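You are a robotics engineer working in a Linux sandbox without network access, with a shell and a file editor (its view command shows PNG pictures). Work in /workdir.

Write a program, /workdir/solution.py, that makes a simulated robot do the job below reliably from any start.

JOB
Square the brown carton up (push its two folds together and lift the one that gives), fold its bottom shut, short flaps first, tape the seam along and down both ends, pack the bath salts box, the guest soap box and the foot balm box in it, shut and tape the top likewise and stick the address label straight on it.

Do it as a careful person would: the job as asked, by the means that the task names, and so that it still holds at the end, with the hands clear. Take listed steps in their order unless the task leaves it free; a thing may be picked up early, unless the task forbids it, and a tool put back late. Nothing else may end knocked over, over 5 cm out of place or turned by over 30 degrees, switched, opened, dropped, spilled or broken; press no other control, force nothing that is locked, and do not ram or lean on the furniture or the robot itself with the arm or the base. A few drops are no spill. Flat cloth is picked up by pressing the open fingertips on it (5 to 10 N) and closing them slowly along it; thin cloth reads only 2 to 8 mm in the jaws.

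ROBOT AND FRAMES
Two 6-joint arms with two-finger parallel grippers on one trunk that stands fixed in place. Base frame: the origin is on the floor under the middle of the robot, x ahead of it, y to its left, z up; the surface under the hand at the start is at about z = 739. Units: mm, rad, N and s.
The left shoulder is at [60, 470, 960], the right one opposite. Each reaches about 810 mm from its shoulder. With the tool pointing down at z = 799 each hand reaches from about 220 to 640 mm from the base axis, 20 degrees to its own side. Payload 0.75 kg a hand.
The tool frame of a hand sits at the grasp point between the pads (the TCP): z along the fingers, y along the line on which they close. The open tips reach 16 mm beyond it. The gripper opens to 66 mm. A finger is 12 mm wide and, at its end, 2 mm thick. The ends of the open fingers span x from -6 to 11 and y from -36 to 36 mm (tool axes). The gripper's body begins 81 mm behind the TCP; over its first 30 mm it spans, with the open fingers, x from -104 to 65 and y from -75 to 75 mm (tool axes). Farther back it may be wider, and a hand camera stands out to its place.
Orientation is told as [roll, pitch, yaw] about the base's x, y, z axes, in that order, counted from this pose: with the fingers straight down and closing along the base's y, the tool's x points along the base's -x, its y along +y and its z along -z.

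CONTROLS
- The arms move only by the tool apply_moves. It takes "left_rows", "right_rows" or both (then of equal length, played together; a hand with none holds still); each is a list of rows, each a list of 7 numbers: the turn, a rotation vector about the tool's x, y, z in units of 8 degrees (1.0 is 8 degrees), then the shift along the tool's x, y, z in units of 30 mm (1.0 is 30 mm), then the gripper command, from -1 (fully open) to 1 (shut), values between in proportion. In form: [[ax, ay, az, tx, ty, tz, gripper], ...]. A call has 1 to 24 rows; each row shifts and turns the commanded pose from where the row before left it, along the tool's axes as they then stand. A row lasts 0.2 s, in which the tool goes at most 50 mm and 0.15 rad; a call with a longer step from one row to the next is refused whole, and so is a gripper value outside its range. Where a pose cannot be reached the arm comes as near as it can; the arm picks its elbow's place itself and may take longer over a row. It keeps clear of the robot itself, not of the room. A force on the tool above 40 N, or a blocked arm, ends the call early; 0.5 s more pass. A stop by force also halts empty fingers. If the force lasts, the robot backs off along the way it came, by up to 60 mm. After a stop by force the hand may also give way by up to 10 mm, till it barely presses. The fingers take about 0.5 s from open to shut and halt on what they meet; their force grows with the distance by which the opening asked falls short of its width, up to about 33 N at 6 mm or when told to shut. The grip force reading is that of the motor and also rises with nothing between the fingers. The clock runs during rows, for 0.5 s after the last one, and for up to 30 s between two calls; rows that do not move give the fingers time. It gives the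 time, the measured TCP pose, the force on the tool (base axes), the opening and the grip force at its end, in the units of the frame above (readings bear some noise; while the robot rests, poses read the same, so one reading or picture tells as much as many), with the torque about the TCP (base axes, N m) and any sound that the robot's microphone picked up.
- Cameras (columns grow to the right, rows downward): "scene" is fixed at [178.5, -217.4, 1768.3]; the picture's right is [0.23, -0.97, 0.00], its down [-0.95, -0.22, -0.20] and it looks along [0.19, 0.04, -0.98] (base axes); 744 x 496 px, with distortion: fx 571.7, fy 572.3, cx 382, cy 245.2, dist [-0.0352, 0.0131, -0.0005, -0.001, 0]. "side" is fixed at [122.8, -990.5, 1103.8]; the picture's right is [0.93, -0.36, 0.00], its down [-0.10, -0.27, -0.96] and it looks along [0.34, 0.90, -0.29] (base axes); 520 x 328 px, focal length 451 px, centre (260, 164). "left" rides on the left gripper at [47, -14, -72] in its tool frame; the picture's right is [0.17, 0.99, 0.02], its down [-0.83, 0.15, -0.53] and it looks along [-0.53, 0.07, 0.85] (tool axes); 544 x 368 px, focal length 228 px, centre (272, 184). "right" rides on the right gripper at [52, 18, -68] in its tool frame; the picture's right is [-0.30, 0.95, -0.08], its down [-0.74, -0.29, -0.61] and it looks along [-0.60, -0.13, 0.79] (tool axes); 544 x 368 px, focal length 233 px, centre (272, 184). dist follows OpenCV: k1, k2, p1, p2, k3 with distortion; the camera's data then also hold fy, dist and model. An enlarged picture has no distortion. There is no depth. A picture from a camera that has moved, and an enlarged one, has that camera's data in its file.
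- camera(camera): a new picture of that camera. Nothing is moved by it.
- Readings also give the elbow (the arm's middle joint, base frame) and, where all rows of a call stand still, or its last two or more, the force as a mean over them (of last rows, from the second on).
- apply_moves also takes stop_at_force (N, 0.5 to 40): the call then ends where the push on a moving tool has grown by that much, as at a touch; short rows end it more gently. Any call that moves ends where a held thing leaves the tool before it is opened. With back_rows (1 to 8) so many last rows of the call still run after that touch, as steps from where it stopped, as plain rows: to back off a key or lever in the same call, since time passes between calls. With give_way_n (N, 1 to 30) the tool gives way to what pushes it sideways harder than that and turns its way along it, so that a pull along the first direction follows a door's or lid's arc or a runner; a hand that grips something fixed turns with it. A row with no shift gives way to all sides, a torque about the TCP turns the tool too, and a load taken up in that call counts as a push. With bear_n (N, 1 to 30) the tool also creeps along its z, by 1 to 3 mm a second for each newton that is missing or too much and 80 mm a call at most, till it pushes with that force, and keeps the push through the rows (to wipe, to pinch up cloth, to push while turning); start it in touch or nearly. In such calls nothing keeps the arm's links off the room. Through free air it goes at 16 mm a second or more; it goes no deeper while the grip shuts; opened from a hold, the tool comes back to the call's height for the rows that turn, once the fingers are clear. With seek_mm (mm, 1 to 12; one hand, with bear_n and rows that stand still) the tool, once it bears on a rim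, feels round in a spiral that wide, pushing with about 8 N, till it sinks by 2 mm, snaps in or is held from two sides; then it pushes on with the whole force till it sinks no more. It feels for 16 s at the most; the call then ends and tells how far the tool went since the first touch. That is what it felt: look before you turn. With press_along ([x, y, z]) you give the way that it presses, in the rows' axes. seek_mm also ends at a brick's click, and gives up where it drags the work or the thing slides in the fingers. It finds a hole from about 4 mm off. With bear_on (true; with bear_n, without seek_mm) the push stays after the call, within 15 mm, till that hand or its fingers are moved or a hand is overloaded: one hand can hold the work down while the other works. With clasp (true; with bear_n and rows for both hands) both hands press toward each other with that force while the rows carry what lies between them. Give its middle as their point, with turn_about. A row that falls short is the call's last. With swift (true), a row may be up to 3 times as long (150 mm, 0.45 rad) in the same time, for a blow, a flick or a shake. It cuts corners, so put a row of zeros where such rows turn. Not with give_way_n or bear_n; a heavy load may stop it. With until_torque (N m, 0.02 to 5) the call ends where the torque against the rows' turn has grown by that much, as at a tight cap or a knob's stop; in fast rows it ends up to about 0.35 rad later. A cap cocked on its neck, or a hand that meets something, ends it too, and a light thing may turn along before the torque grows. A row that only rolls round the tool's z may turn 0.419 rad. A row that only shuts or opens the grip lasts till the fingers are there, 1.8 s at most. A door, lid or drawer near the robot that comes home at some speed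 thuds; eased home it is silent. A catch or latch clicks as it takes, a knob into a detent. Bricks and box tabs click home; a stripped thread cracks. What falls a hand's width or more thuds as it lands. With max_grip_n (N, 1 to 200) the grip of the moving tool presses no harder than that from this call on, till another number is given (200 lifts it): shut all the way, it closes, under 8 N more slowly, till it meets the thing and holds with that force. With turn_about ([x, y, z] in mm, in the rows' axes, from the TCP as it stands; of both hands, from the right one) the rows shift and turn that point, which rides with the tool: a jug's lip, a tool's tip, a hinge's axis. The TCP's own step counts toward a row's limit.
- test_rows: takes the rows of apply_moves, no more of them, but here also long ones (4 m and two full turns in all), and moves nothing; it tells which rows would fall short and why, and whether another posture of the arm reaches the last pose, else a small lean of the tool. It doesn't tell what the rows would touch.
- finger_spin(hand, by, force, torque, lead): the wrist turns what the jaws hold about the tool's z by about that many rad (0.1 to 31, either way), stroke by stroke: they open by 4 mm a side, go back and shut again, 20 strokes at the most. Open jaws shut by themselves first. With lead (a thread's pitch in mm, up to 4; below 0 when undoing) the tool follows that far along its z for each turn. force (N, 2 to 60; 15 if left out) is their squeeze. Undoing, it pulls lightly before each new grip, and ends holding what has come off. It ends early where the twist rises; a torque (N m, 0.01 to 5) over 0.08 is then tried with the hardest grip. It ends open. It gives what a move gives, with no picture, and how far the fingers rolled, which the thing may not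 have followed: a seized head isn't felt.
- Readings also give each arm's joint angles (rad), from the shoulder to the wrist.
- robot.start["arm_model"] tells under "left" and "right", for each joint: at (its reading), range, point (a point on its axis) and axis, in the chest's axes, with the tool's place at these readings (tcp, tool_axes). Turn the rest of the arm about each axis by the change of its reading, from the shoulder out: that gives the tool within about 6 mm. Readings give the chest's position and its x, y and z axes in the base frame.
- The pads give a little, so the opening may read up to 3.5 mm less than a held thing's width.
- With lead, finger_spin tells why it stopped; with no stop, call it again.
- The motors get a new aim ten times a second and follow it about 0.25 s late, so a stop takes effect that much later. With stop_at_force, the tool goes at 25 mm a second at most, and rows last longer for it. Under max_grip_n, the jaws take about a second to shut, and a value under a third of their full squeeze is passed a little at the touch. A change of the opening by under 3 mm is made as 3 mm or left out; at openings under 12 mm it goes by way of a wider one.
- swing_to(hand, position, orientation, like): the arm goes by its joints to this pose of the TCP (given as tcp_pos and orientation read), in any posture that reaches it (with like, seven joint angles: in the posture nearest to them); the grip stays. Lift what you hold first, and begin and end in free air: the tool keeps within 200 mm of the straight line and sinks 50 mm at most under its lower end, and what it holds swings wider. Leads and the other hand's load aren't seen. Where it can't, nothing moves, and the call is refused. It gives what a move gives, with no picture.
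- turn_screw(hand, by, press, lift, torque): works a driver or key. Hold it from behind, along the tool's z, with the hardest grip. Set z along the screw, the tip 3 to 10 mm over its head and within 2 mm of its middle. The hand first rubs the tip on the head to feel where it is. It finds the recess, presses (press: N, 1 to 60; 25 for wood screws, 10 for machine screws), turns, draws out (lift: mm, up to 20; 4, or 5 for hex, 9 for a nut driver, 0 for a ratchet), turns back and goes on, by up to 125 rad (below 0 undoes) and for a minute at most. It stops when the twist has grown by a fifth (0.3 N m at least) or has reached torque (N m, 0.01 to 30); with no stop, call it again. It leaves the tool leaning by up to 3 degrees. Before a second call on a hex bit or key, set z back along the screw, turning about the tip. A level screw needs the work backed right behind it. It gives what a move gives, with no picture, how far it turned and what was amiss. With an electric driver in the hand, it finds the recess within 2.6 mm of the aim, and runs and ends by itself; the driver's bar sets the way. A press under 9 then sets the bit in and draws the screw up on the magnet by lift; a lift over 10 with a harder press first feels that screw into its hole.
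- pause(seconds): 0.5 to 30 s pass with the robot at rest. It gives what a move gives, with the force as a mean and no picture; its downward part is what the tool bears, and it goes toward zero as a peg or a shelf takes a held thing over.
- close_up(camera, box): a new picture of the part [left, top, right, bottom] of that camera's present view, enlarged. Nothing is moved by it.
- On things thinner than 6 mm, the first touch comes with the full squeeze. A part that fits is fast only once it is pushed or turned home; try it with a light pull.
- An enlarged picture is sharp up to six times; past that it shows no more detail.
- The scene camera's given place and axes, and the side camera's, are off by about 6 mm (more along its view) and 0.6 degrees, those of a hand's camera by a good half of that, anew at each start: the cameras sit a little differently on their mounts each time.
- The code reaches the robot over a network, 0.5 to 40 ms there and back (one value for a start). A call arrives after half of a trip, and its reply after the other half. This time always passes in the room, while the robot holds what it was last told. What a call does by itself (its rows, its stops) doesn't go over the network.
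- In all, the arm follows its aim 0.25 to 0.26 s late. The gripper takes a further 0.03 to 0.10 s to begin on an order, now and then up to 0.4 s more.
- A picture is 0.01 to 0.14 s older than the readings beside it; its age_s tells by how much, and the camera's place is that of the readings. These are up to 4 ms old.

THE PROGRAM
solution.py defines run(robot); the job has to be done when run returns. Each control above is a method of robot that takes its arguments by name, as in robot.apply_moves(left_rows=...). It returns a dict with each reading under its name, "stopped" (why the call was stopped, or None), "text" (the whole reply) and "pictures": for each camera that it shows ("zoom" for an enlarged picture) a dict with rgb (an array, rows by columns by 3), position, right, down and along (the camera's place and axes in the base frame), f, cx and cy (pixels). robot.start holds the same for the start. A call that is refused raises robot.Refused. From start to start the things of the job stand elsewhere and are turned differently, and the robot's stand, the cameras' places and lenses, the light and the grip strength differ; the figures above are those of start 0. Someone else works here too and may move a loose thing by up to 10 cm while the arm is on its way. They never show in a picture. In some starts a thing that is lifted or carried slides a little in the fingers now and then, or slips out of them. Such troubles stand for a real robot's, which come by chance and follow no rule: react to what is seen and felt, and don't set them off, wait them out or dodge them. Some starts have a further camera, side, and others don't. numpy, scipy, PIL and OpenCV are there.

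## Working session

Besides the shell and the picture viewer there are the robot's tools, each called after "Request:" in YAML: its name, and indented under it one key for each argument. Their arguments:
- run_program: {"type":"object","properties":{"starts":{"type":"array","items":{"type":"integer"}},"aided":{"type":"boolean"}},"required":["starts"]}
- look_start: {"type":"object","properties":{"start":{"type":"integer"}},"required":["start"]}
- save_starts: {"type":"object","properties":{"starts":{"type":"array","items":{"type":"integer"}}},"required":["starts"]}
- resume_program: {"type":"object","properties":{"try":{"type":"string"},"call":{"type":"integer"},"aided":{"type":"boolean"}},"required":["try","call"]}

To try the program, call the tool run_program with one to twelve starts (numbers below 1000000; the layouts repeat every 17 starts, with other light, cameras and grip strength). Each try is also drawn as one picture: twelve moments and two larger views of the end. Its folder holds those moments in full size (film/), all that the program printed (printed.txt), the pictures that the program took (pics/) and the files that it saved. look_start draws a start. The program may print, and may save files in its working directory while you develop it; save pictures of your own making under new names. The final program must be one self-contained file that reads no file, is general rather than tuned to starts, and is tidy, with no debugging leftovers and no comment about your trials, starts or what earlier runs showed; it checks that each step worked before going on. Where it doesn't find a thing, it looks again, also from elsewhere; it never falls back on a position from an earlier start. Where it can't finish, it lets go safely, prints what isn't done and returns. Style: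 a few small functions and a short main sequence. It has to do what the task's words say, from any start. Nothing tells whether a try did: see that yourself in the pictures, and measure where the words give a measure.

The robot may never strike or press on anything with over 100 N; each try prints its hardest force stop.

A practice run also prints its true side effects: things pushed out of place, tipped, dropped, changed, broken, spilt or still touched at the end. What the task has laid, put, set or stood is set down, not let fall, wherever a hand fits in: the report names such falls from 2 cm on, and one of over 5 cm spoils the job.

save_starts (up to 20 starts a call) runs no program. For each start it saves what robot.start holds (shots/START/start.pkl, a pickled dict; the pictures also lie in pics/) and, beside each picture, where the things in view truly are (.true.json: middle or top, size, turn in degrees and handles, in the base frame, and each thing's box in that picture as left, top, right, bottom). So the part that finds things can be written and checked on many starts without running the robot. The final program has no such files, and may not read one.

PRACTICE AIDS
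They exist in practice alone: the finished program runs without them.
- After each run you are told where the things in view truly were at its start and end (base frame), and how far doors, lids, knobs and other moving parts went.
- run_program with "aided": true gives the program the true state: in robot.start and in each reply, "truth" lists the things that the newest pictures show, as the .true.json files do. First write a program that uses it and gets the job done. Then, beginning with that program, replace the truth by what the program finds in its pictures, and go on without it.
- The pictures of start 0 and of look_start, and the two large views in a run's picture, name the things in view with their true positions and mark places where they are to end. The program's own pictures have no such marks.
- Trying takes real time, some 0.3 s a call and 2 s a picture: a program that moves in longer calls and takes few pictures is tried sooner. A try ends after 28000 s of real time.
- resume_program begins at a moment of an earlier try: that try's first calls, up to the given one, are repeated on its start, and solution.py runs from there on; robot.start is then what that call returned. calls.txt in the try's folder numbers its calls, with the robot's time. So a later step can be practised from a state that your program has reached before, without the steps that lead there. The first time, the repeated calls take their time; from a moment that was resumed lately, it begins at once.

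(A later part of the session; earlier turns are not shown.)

```bash
cd /workdir && wc -l src/*.py && cat solution.py && cat build.py
```

```text
   187 src/a1_geom.py
    49 src/a2_solids.py
   199 src/b_arms.py
   179 src/c1_sight.py
    39 src/c2_carton.py
   169 src/c3_find.py
    67 src/d_calibrate.py
   136 src/e_cell.py
    93 src/f_boxes.py
   268 src/g_square.py
   200 src/h_flaps.py
   248 src/i_tape.py
   106 src/j_flip.py
    70 src/k_pack.py
   102 src/l_label.py
    32 src/m_main.py
  2144 total
import sys; sys.path.insert(0,'/workdir')
from dev import *
def body(b): steps(b)
run=harness(body)
"""concatenate src into a self-contained file (default w/final.py)"""
import glob,sys
s=''.join(open(f).read() for f in sorted(glob.glob('/workdir/src/*.py')))
s=''.join(l for l in s.splitlines(True) if not l.rstrip().endswith('# DEV'))
compile(s,'x','exec'); open(sys.argv[1] if len(sys.argv)>1 else '/workdir/w/final.py','w').write(s); print(len(s.splitlines()),'lines')
```

```bash
cd /workdir && cat src/a1_geom.py src/a2_solids.py src/b_arms.py
```

```text
import collections
import contextlib
import itertools
import re

import cv2
import numpy as np
from scipy import ndimage, optimize
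from scipy.spatial.transform import Rotation

X, Y, Z = np.eye(3)
HANDS = ("left", "right")


class Failed(Exception):
    """A step of the job could not be done."""


class Mishap(Failed):
    """A step went wrong, but may be begun anew."""


# ---------------------------------------------------------------- geometry (mm, degrees)

def turn(axis, degrees):
    return Rotation.from_rotvec(np.radians(degrees) * np.asarray(axis, float)).as_matrix()


def rotvec(R):
    return np.degrees(Rotation.from_matrix(R).as_rotvec())


def norm(v):
    return float(np.linalg.norm(v))


def unit(v):
    return np.asarray(v, float) / norm(v)


def sin(degrees):
    return np.sin(np.radians(degrees))


def cos(degrees):
    return np.cos(np.radians(degrees))


def heading(degrees):
    return np.array([cos(degrees), sin(degrees), 0.0])


def bearing(v):
    return float(np.degrees(np.arctan2(v[1], v[0])))


def wrap(degrees, period=360):
    return (degrees + period / 2) % period - period / 2


def leaning(toward, tilt, roll=0):
    """Tool axes with the fingers tilted from straight down toward a level direction."""
    z = sin(tilt) * toward - cos(tilt) * Z
    x = -cos(tilt) * toward - sin(tilt) * Z
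    return np.column_stack([x, np.cross(z, x), z]) @ turn(Z, roll)


def tips_at(point, R):
    """The tool pose that puts the fingertips on a point."""
    return np.asarray(point, float) - R @ TIP, R


def tips_of(pose):
    return pose[0] + pose[1] @ TIP


def shifted(pose, by):
    return pose[0] + by, pose[1]


def between(a, b, t):
    return a[0] + t * (b[0] - a[0]), a[1] @ turn(rotvec(a[1].T @ b[1]), t)


# ---------------------------------------------------------------- the arms' kinematics

TIP = np.array([2.5, 0, 16])
SHOULDER = {"left": np.array([60.0, 470, 960]), "right": np.array([60.0, -470, 960])}
LIMITS = np.array([[-175, 175], [-104, 70], [2, 178], [-175, 175], [-105, 126], [-175, 175]])


def about_y(a):
    return np.array([[cos(a), 0, sin(a)], [0, 1, 0], [-sin(a), 0, cos(a)]])


def about_z(a):
    return np.array([[cos(a), -sin(a), 0], [sin(a), cos(a), 0], [0, 0, 1]])


def outward(hand, point):
    """The level direction from a shoulder to a point."""
    return heading(bearing(point - SHOULDER[hand]))


def forward(hand, q):
    upper = about_z(q[0]) @ about_y(q[1])
    lower = upper @ about_y(q[2])
    R = lower @ about_z(q[3]) @ about_y(q[4]) @ about_z(q[5])
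    return SHOULDER[hand] + upper @ [60, 0, 300] + 300 * lower[:, 2] + 200 * R[:, 2], R


def postures(hand, pose):
    """Both sets of joint angles that give a tool pose; none where it is too far."""
    d = pose[0] - 200 * pose[1][:, 2] - SHOULDER[hand]
    upper, crook = np.hypot(60, 300), bearing([300, 60])
    if norm(d) > 598:
        return []
    bend = np.degrees(np.arccos(max(-1, (d @ d - upper ** 2 - 300 ** 2) / (600 * upper))))
    lift = bearing([d[2], norm(d[:2])]) - bearing([upper + 300 * cos(bend), 300 * sin(bend)]) - crook
    M = (about_z(bearing(d)) @ about_y(lift + bend + crook)).T @ pose[1]
    nod = np.degrees(np.arccos(np.clip(M[2, 2], -1, 1)))
    return [np.array([bearing(d), lift, bend + crook, bearing(s * M[:2, 2]), s * nod,
                      bearing([-s * M[2, 0], s * M[2, 1]])]) for s in (1, -1)]


def stretch(hand, pose):
    """How far the wrist is from the shoulder."""
    return norm(pose[0] - 200 * pose[1][:, 2] - SHOULDER[hand])


def eased(hand, pose, length=580):
    """A pose, leaned about its fingertips as far as the arm's length asks for."""
    for tilt in range(0, 70, 2):
        leaned = tips_at(tips_of(pose), turn(np.cross(outward(hand, pose[0]), Z), tilt) @ pose[1])
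        if stretch(hand, leaned) < length:
            break
    return leaned


def nearest(hand, pose, q):
    """The joint angles for a pose that lie nearest to q; None where it is too far."""
    return min((q + wrap(o - q) for o in postures(hand, pose)), key=lambda o: norm(o - q), default=None)


def nudged(hand, pose, q, by):
    """Where a pose that rides on the hand gets to when the joints turn on from q."""
    (p0, R0), (p1, R1) = forward(hand, q), forward(hand, q + by)
    return p1 + R1 @ R0.T @ (pose[0] - p0), R1 @ R0.T @ pose[1]


def leeway(q):
    """Degrees left to the nearest joint limit, or to a wrist too straight to steer."""
    return float(min(*(q - LIMITS[:, 0]), *(LIMITS[:, 1] - q), abs(q[4]) - 12))


def follow(hand, q, path):
    """The joint angles at the end of a path begun at q, and the least leeway on it."""
    least, a = leeway(q), forward(hand, q)
    for b in path:
        n = int(max(norm(b[0] - a[0]) / 20, norm(rotvec(a[1].T @ b[1])) / 6)) + 1
        for k in range(1, n + 1):
            q = nearest(hand, between(a, b, k / n), q)
            if q is None:
                return q, -180
            least = min(least, leeway(q))
        a = b
    return q, least


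def best_posture(hand, path):
    """The posture in which to begin a path, and the leeway that it keeps."""
    rated = [(q, follow(hand, q, path[1:])[1]) for q in postures(hand, path[0])]
    return max(rated, key=lambda r: min(r[1], 25) - abs(r[0][3]) / 30, default=(None, -180))


def place_with_wrist(hand, q, point):
    """Joint angles that bring the tool to a point with the wrist joints as in q."""
    q = q.copy()
    for _ in range(8):
        p = forward(hand, q)[0]
        if norm(point - p) < 0.1:
            break
        J = np.column_stack([forward(hand, q + e)[0] - p for e in 0.1 * np.eye(6)[:3]]) * 10
        q[:3] += np.clip(np.linalg.solve(J.T @ J + 0.01 * np.eye(3), J.T @ (point - p)), -10, 10)
        q[2] = np.clip(q[2], 30, 170)
    return q


# ---------------------------------------------------------------- solids, as lists of blocks

def block(origin, R, low, high):
    low, high = np.asarray(low, float), np.asarray(high, float)
    return origin + R @ (low + high) / 2, R, np.abs(high - low) / 2


def finger_blocks(pose, width):
    slices = (4, 16, 8, 5), (-14, 4, 14, 11), (-34, -14, 21, 18), (-75, -34, 29, 22)
    return [block(*pose, [-x, s * width / 2, low], [x, s * (width / 2 + y), high])
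            for low, high, x, y in slices for s in (1, -1)]


def body_blocks(hand, pose):
    """The gripper's body with its cameras, the wrist and the forearm."""
    parts = (([-30, -75, -100], [30, 75, -77]), ([-112, -26, -138], [15, 26, -95]),
             ([15, -28, -90], [68, 28, -64]), ([-36, -36, -225], [36, 36, -125]))
    blocks = [block(*pose, *part) for part in parts]
    for q in postures(hand, pose)[:1]:
        blocks.append(block(pose[0] - 200 * pose[1][:, 2], about_z(q[0]) @ about_y(q[1] + q[2]),
                            [-30, -30, -300], [30, 30, 20]))
    return blocks


def gaps(some, others):
    """How far each block is at least from each of the others; below 0 they overlap."""
    ca, Ra, ha = (np.array(v)[:, None] for v in zip(*some))
    cb, Rb, hb = (np.array(v)[None] for v in zip(*others))
    A, B = np.broadcast_arrays(Ra.swapaxes(-1, -2), Rb.swapaxes(-1, -2))
    across = np.cross(A[:, :, :, None], B[:, :, None]).reshape(*A.shape[:2], 9, 3) + 1e-9
    axes = np.concatenate([A, B, across / np.linalg.norm(across, axis=-1, keepdims=True)], axis=2)
    spans = sum((np.abs(axes @ R) * h[:, :, None]).sum(-1) for R, h in ((Ra, ha), (Rb, hb)))
    return (np.abs((axes * (ca - cb)[:, :, None]).sum(-1)) - spans).max(-1)


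def hand_blocks(hand, pose, width=66):
    return finger_blocks(pose, width) + body_blocks(hand, pose)


def gap(some, others):
    return float(gaps(some, others).min()) if some and others else np.inf


def corners(blocks):
    return np.array([c + R @ (h * s) for c, R, h in blocks for s in itertools.product((1, -1), repeat=3)])


TRUNK = [block(np.zeros(3), np.eye(3), [-200, -600, 600], [175, 600, 830])]


# ---------------------------------------------------------------- moving

DOWN = np.diag([-1.0, 1, -1])
STIFFNESS = np.array([43, 265, 227, 60, 37, 10.4])


class Arms:
    """Moves the two hands and keeps the books on what they were last told."""

    def __init__(self, robot):
        self.robot, self.now, self.sounds = robot, robot.start, []
        self.grip, self.push = {h: -1.0 for h in HANDS}, {h: 0 * Z for h in HANDS}
        self.offsets = {h: np.zeros(6) for h in HANDS}
        self.aim, self.sent, self.rising, self.unsure = {}, {}, {}, set()
        self.take_stock(*HANDS)

    def call(self, control, **arguments):
        reply = getattr(self.robot, control)(**arguments)
        if "left_tcp_pos" in reply:
            self.now = reply
        self.sounds += re.findall(r"rip|snap|thud", " ".join(re.findall(r"heard.*", reply["text"])))
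        return reply

    def take_stock(self, *hands):
        for hand in hands:
            self.aim[hand], self.rising[hand] = self.pose(hand), 0
            self.sent[hand] = self.as_read(hand, [self.aim[hand]])[0]
        self.unsure.update(hands)

    def reading(self, hand):
        R = Rotation.from_euler("xyz", self.now[hand + "_orientation"]).as_matrix()
        return np.array(self.now[hand + "_tcp_pos"]), R @ DOWN

    def joints(self, hand):
        q = np.degrees(self.now[hand + "_joint angles"])[[0, 1, 3, 4, 5, 6]]
        return q * ([-1, 1, 1, -1, 1, -1] if hand == "left" else 1) + self.offsets[hand]

    def pose(self, hand):
        return nudged(hand, self.reading(hand), self.joints(hand) - self.offsets[hand], self.offsets[hand])

    def tips(self, hand):
        return tips_of(self.pose(hand))

    def width(self, hand):
        return self.now[hand + "_grip_width"]

    def as_read(self, hand, way):
        """What the arm has to be told in order to go truly through these poses."""
        joints, told = [self.joints(hand)], []
        for pose in [self.aim[hand]] + way:
            joints.append(joints[-1] if (q := nearest(hand, pose, joints[-1])) is None else q)
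        for pose, before, q in zip(way, joints[1:], joints[2:]):
            self.rising[hand] = np.clip(self.rising[hand] + (before - q) / 0.15, 0, 1)
            lead = friction_lead(hand, q, self.rising[hand], self.push[hand][2]) + force_lead(hand, q, self.push[hand])
            told.append(nudged(hand, pose, q, lead - self.offsets[hand]))
        return told

    def play(self, ways, **options):
        """Send lists of poses, a row for each. Tells whether all of them were run."""
        count = max(map(len, ways.values()))
        told = {h: [self.sent[h]] + self.as_read(h, w + w[-1:] * (count - len(w))) for h, w in ways.items()}
        parts = [max(row_count(w[i], w[i + 1], 49, 8.5) for w in told.values()) for i in range(count)]
        told = {h: w[:1] + [between(a, b, (k + 1) / n) for a, b, n in zip(w, w[1:], parts) for k in range(n)]
                for h, w in told.items()}
        for i in range(0, sum(parts), 24):
            rows = {h + "_rows": [np.r_[rotvec(a[1].T @ b[1]) / 8, a[1].T @ (b[0] - a[0]) / 30, self.grip[h]].tolist()
                                  for a, b in zip(w[i:i + 24], w[i + 1:])] for h, w in told.items()}
            reply = self.call("apply_moves", **rows, **options)
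            short = re.search(r"(left|right) hand out of reach.*?row (\d+)", reply["text"])
            self.sent.update({h: w[i + int(short[2]) if short else min(i + 24, sum(parts))] for h, w in told.items()})
            if reply["stopped"] or short:
                self.aim.update({h: self.pose(h) for h in ways})
                self.take_stock(*(HANDS if reply["stopped"] else [short[1]]))
                if (lost := re.search(r"(left|right) hand.{0,20} left the tool", reply["text"])) and self.grip[lost[1]] == 1:
                    raise Mishap("a thing slipped out of the fingers")
                return False
        self.aim.update({h: w[-1] for h, w in ways.items()})
        if "bear_n" in options:
            self.take_stock(*ways)
        return True

    def move(self, left=None, right=None, speed=150, rest=0, **options):
        """Take one hand or both in straight lines through a pose or a list of poses."""
        paths = as_paths(left, right)
        ways = {h: [self.aim[h]] for h in paths}
        for i in range(max(map(len, paths.values()))):
            legs = {h: (ways[h][-1], p[min(i, len(p) - 1)]) for h, p in paths.items()}
            n = max(row_count(a, b, speed / 5, min(8, speed / 15)) for a, b in legs.values())
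            for h, (a, b) in legs.items():
                ways[h] += [between(a, b, k / n) for k in range(1, n + 1)]
        return self.play({h: w[1:] + w[-1:] * rest for h, w in ways.items()}, **options)

    def shift(self, left=None, right=None, **options):
        return self.move(**{h: shifted(self.aim[h], by) for h, by in zip(HANDS, (left, right))
                            if by is not None}, **options)

    def settle(self, left=None, right=None, within=2.0, pressing=np.zeros(3), tries=4, **options):
        """Aim past what the soft joints leave undone till the hands are as wanted, but for the way they press."""
        goals = {h: p[0] for h, p in as_paths(left, right).items()}
        for _ in range(tries):
            lags = {h: (np.eye(3) - np.outer(pressing, pressing)) @ (p - self.pose(h)[0]) for h, (p, _) in goals.items()}
            fixes = {h: (self.aim[h][0] + lag * min(1, 25 / norm(lag)), goals[h][1] @ self.pose(h)[1].T @ self.aim[h][1])
                     for h, lag in lags.items() if norm(lag) > within}
            if not fixes or not self.move(**fixes, **options):
                break

    def arrive(self, left=None, right=None, within=2.0, **options):
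        """Move, and settle on the last poses."""
        if not self.move(left, right, **options):
            raise Mishap("an arm was stopped on its way")
        self.settle(**{h: path[-1] for h, path in as_paths(left, right).items()}, within=within)

    def leading(self, hand, pose):
        """A pose plus the lead by which the aim now runs ahead of the hand."""
        p, R = self.pose(hand)
        return pose[0] + self.aim[hand][0] - p, self.aim[hand][1] @ R.T @ pose[1]

    def track(self, left=None, right=None, speed=100):
        """Follow paths under load, pose by pose, making up for what the joints give."""
        paths = as_paths(left, right)
        return all(self.move(**{h: self.leading(h, pose) for h, pose in zip(paths, poses)}, speed=speed)
                   for poses in zip(*paths.values()))

    def bear(self, hand, force):
        """Press straight down where the hand touches, or with 0 stop doing so."""
        before = self.push[hand]
        for share in 0.5, 1:
            self.push[hand] = before + share * (-force * Z - before)
            self.play({hand: [self.aim[hand]] * 2})

    def jaws(self, rest=3, force=200, **widths):
        self.grip.update({h: 1 - w / 33 for h, w in widths.items()})
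        return self.play({h: [self.aim[h]] * (1 + rest) for h in widths}, max_grip_n=force)

    def reach(self, left=None, right=None, height=1060, **widths):
        """Go through free air to where paths begin, in postures that suit the whole paths."""
        self.grip.update({h[:-6]: 1 - w / 33 for h, w in widths.items()})
        goals = {h: best_posture(h, path) for h, path in as_paths(left, right).items()}
        if min(room for _, room in goals.values()) < 0:
            raise Failed("a place is out of reach")
        if not any(self.play({h: swing(h, self.joints(h), q, height, 0.5 if self.push[h].any() else 1) + [forward(h, q)] * 2
                               for h, (q, _) in goals.items()}) for _ in range(3)):
            raise Mishap("an arm was stopped on its way")
        for hand in self.unsure & set(goals):
            p, R = self.sent[hand]
            with contextlib.suppress(self.robot.Refused):
                self.call("swing_to", hand=hand, position=p.tolist(), like=list(self.now[hand + "_joint angles"]),
                          orientation=Rotation.from_matrix(R @ DOWN).as_euler("xyz").tolist())
                self.unsure.remove(hand)


def friction_lead(hand, q, rising, load):
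    """Degrees by which the joints' aims have to run ahead, by what they bear and the way that each last turned."""
    elbow = 60 * cos(q[1]) + 300 * sin(q[1])
    levers = elbow + 300 * sin(q[1] + q[2]) + (forward(hand, q)[0] - SHOULDER[hand]) @ heading(q[0]) / 2
    strain = np.array([1, (levers + elbow) / 1000, (levers - 1.5 * elbow) / 450, 1, 1, 1])
    return (strain * ([0.12, -0.35, 0.05, 0.1, 0.12, 0.1] - rising * [0.24, 1.65, 0.7, 0.2, 0.4, 0.2])
            - load * rising * [0, 0.1, 0, 0, 0, 0])


def force_lead(hand, q, force):
    """Degrees by which the soft joints' aims have to run ahead for the hand to exert a force."""
    levers = np.array([forward(hand, q + e)[0] - forward(hand, q - e)[0] for e in np.eye(6) / 2]) if force.any() else np.zeros((6, 3))
    return np.degrees(np.degrees(levers) @ force / 1000 / STIFFNESS)


def swing(hand, q, goal, height, pace):
    """Poses that lead up, across and down from one posture to another, turning the wrist while high."""
    way, ends = [q], [forward(hand, q)[0], forward(hand, goal)[0]]
    high = [SHOULDER[hand] + outward(hand, p) * np.clip(norm((p - SHOULDER[hand])[:2]), 330, 500)
            + Z * (max(height, p[2]) - SHOULDER[hand][2]) for p in ends]
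    for point, wrist in (high[0], q[3:]), (high[1], goal[3:]), (ends[1], goal[3:]):
        p, w = forward(hand, q)[0], q[3:].copy()
        steps = np.linspace(0, 1, int(max(norm(point - p) / 10, np.abs(wrist - w).sum() / 3)) + 2)[1:]
        steerable = np.cumsum((np.abs(w[1] + steps * (wrist[1] - w[1])) > 20) + 0.001)
        for t, twist in zip(steps, steerable / steerable[-1]):
            q = place_with_wrist(hand, np.r_[q[:3], w + [twist, t, t] * (wrist - w)], p + t * (point - p))
            way.append(q)
    return thinned(hand, way + [goal], pace)


def as_paths(left, right):
    return {h: [p] if isinstance(p, tuple) else list(p) for h, p in zip(HANDS, (left, right)) if p is not None}


def thinned(hand, way, pace):
    """As few poses of a fine joint path as a row's limits allow."""
    kept = way[:1]
    for q, ahead in zip(way, way[1:]):
        if row_count(forward(hand, kept[-1]), forward(hand, ahead), 46 * pace, 8 * pace) > 1 or np.abs(ahead - kept[-1]).max() > 14 * pace:
            kept.append(q)
    return [forward(hand, q) for q in kept[1:] + way[-1:]]


def row_count(a, b, step, angle):
    return int(max(norm(b[0] - a[0]) / step, norm(rotvec(a[1].T @ b[1])) / angle)) + 1
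```

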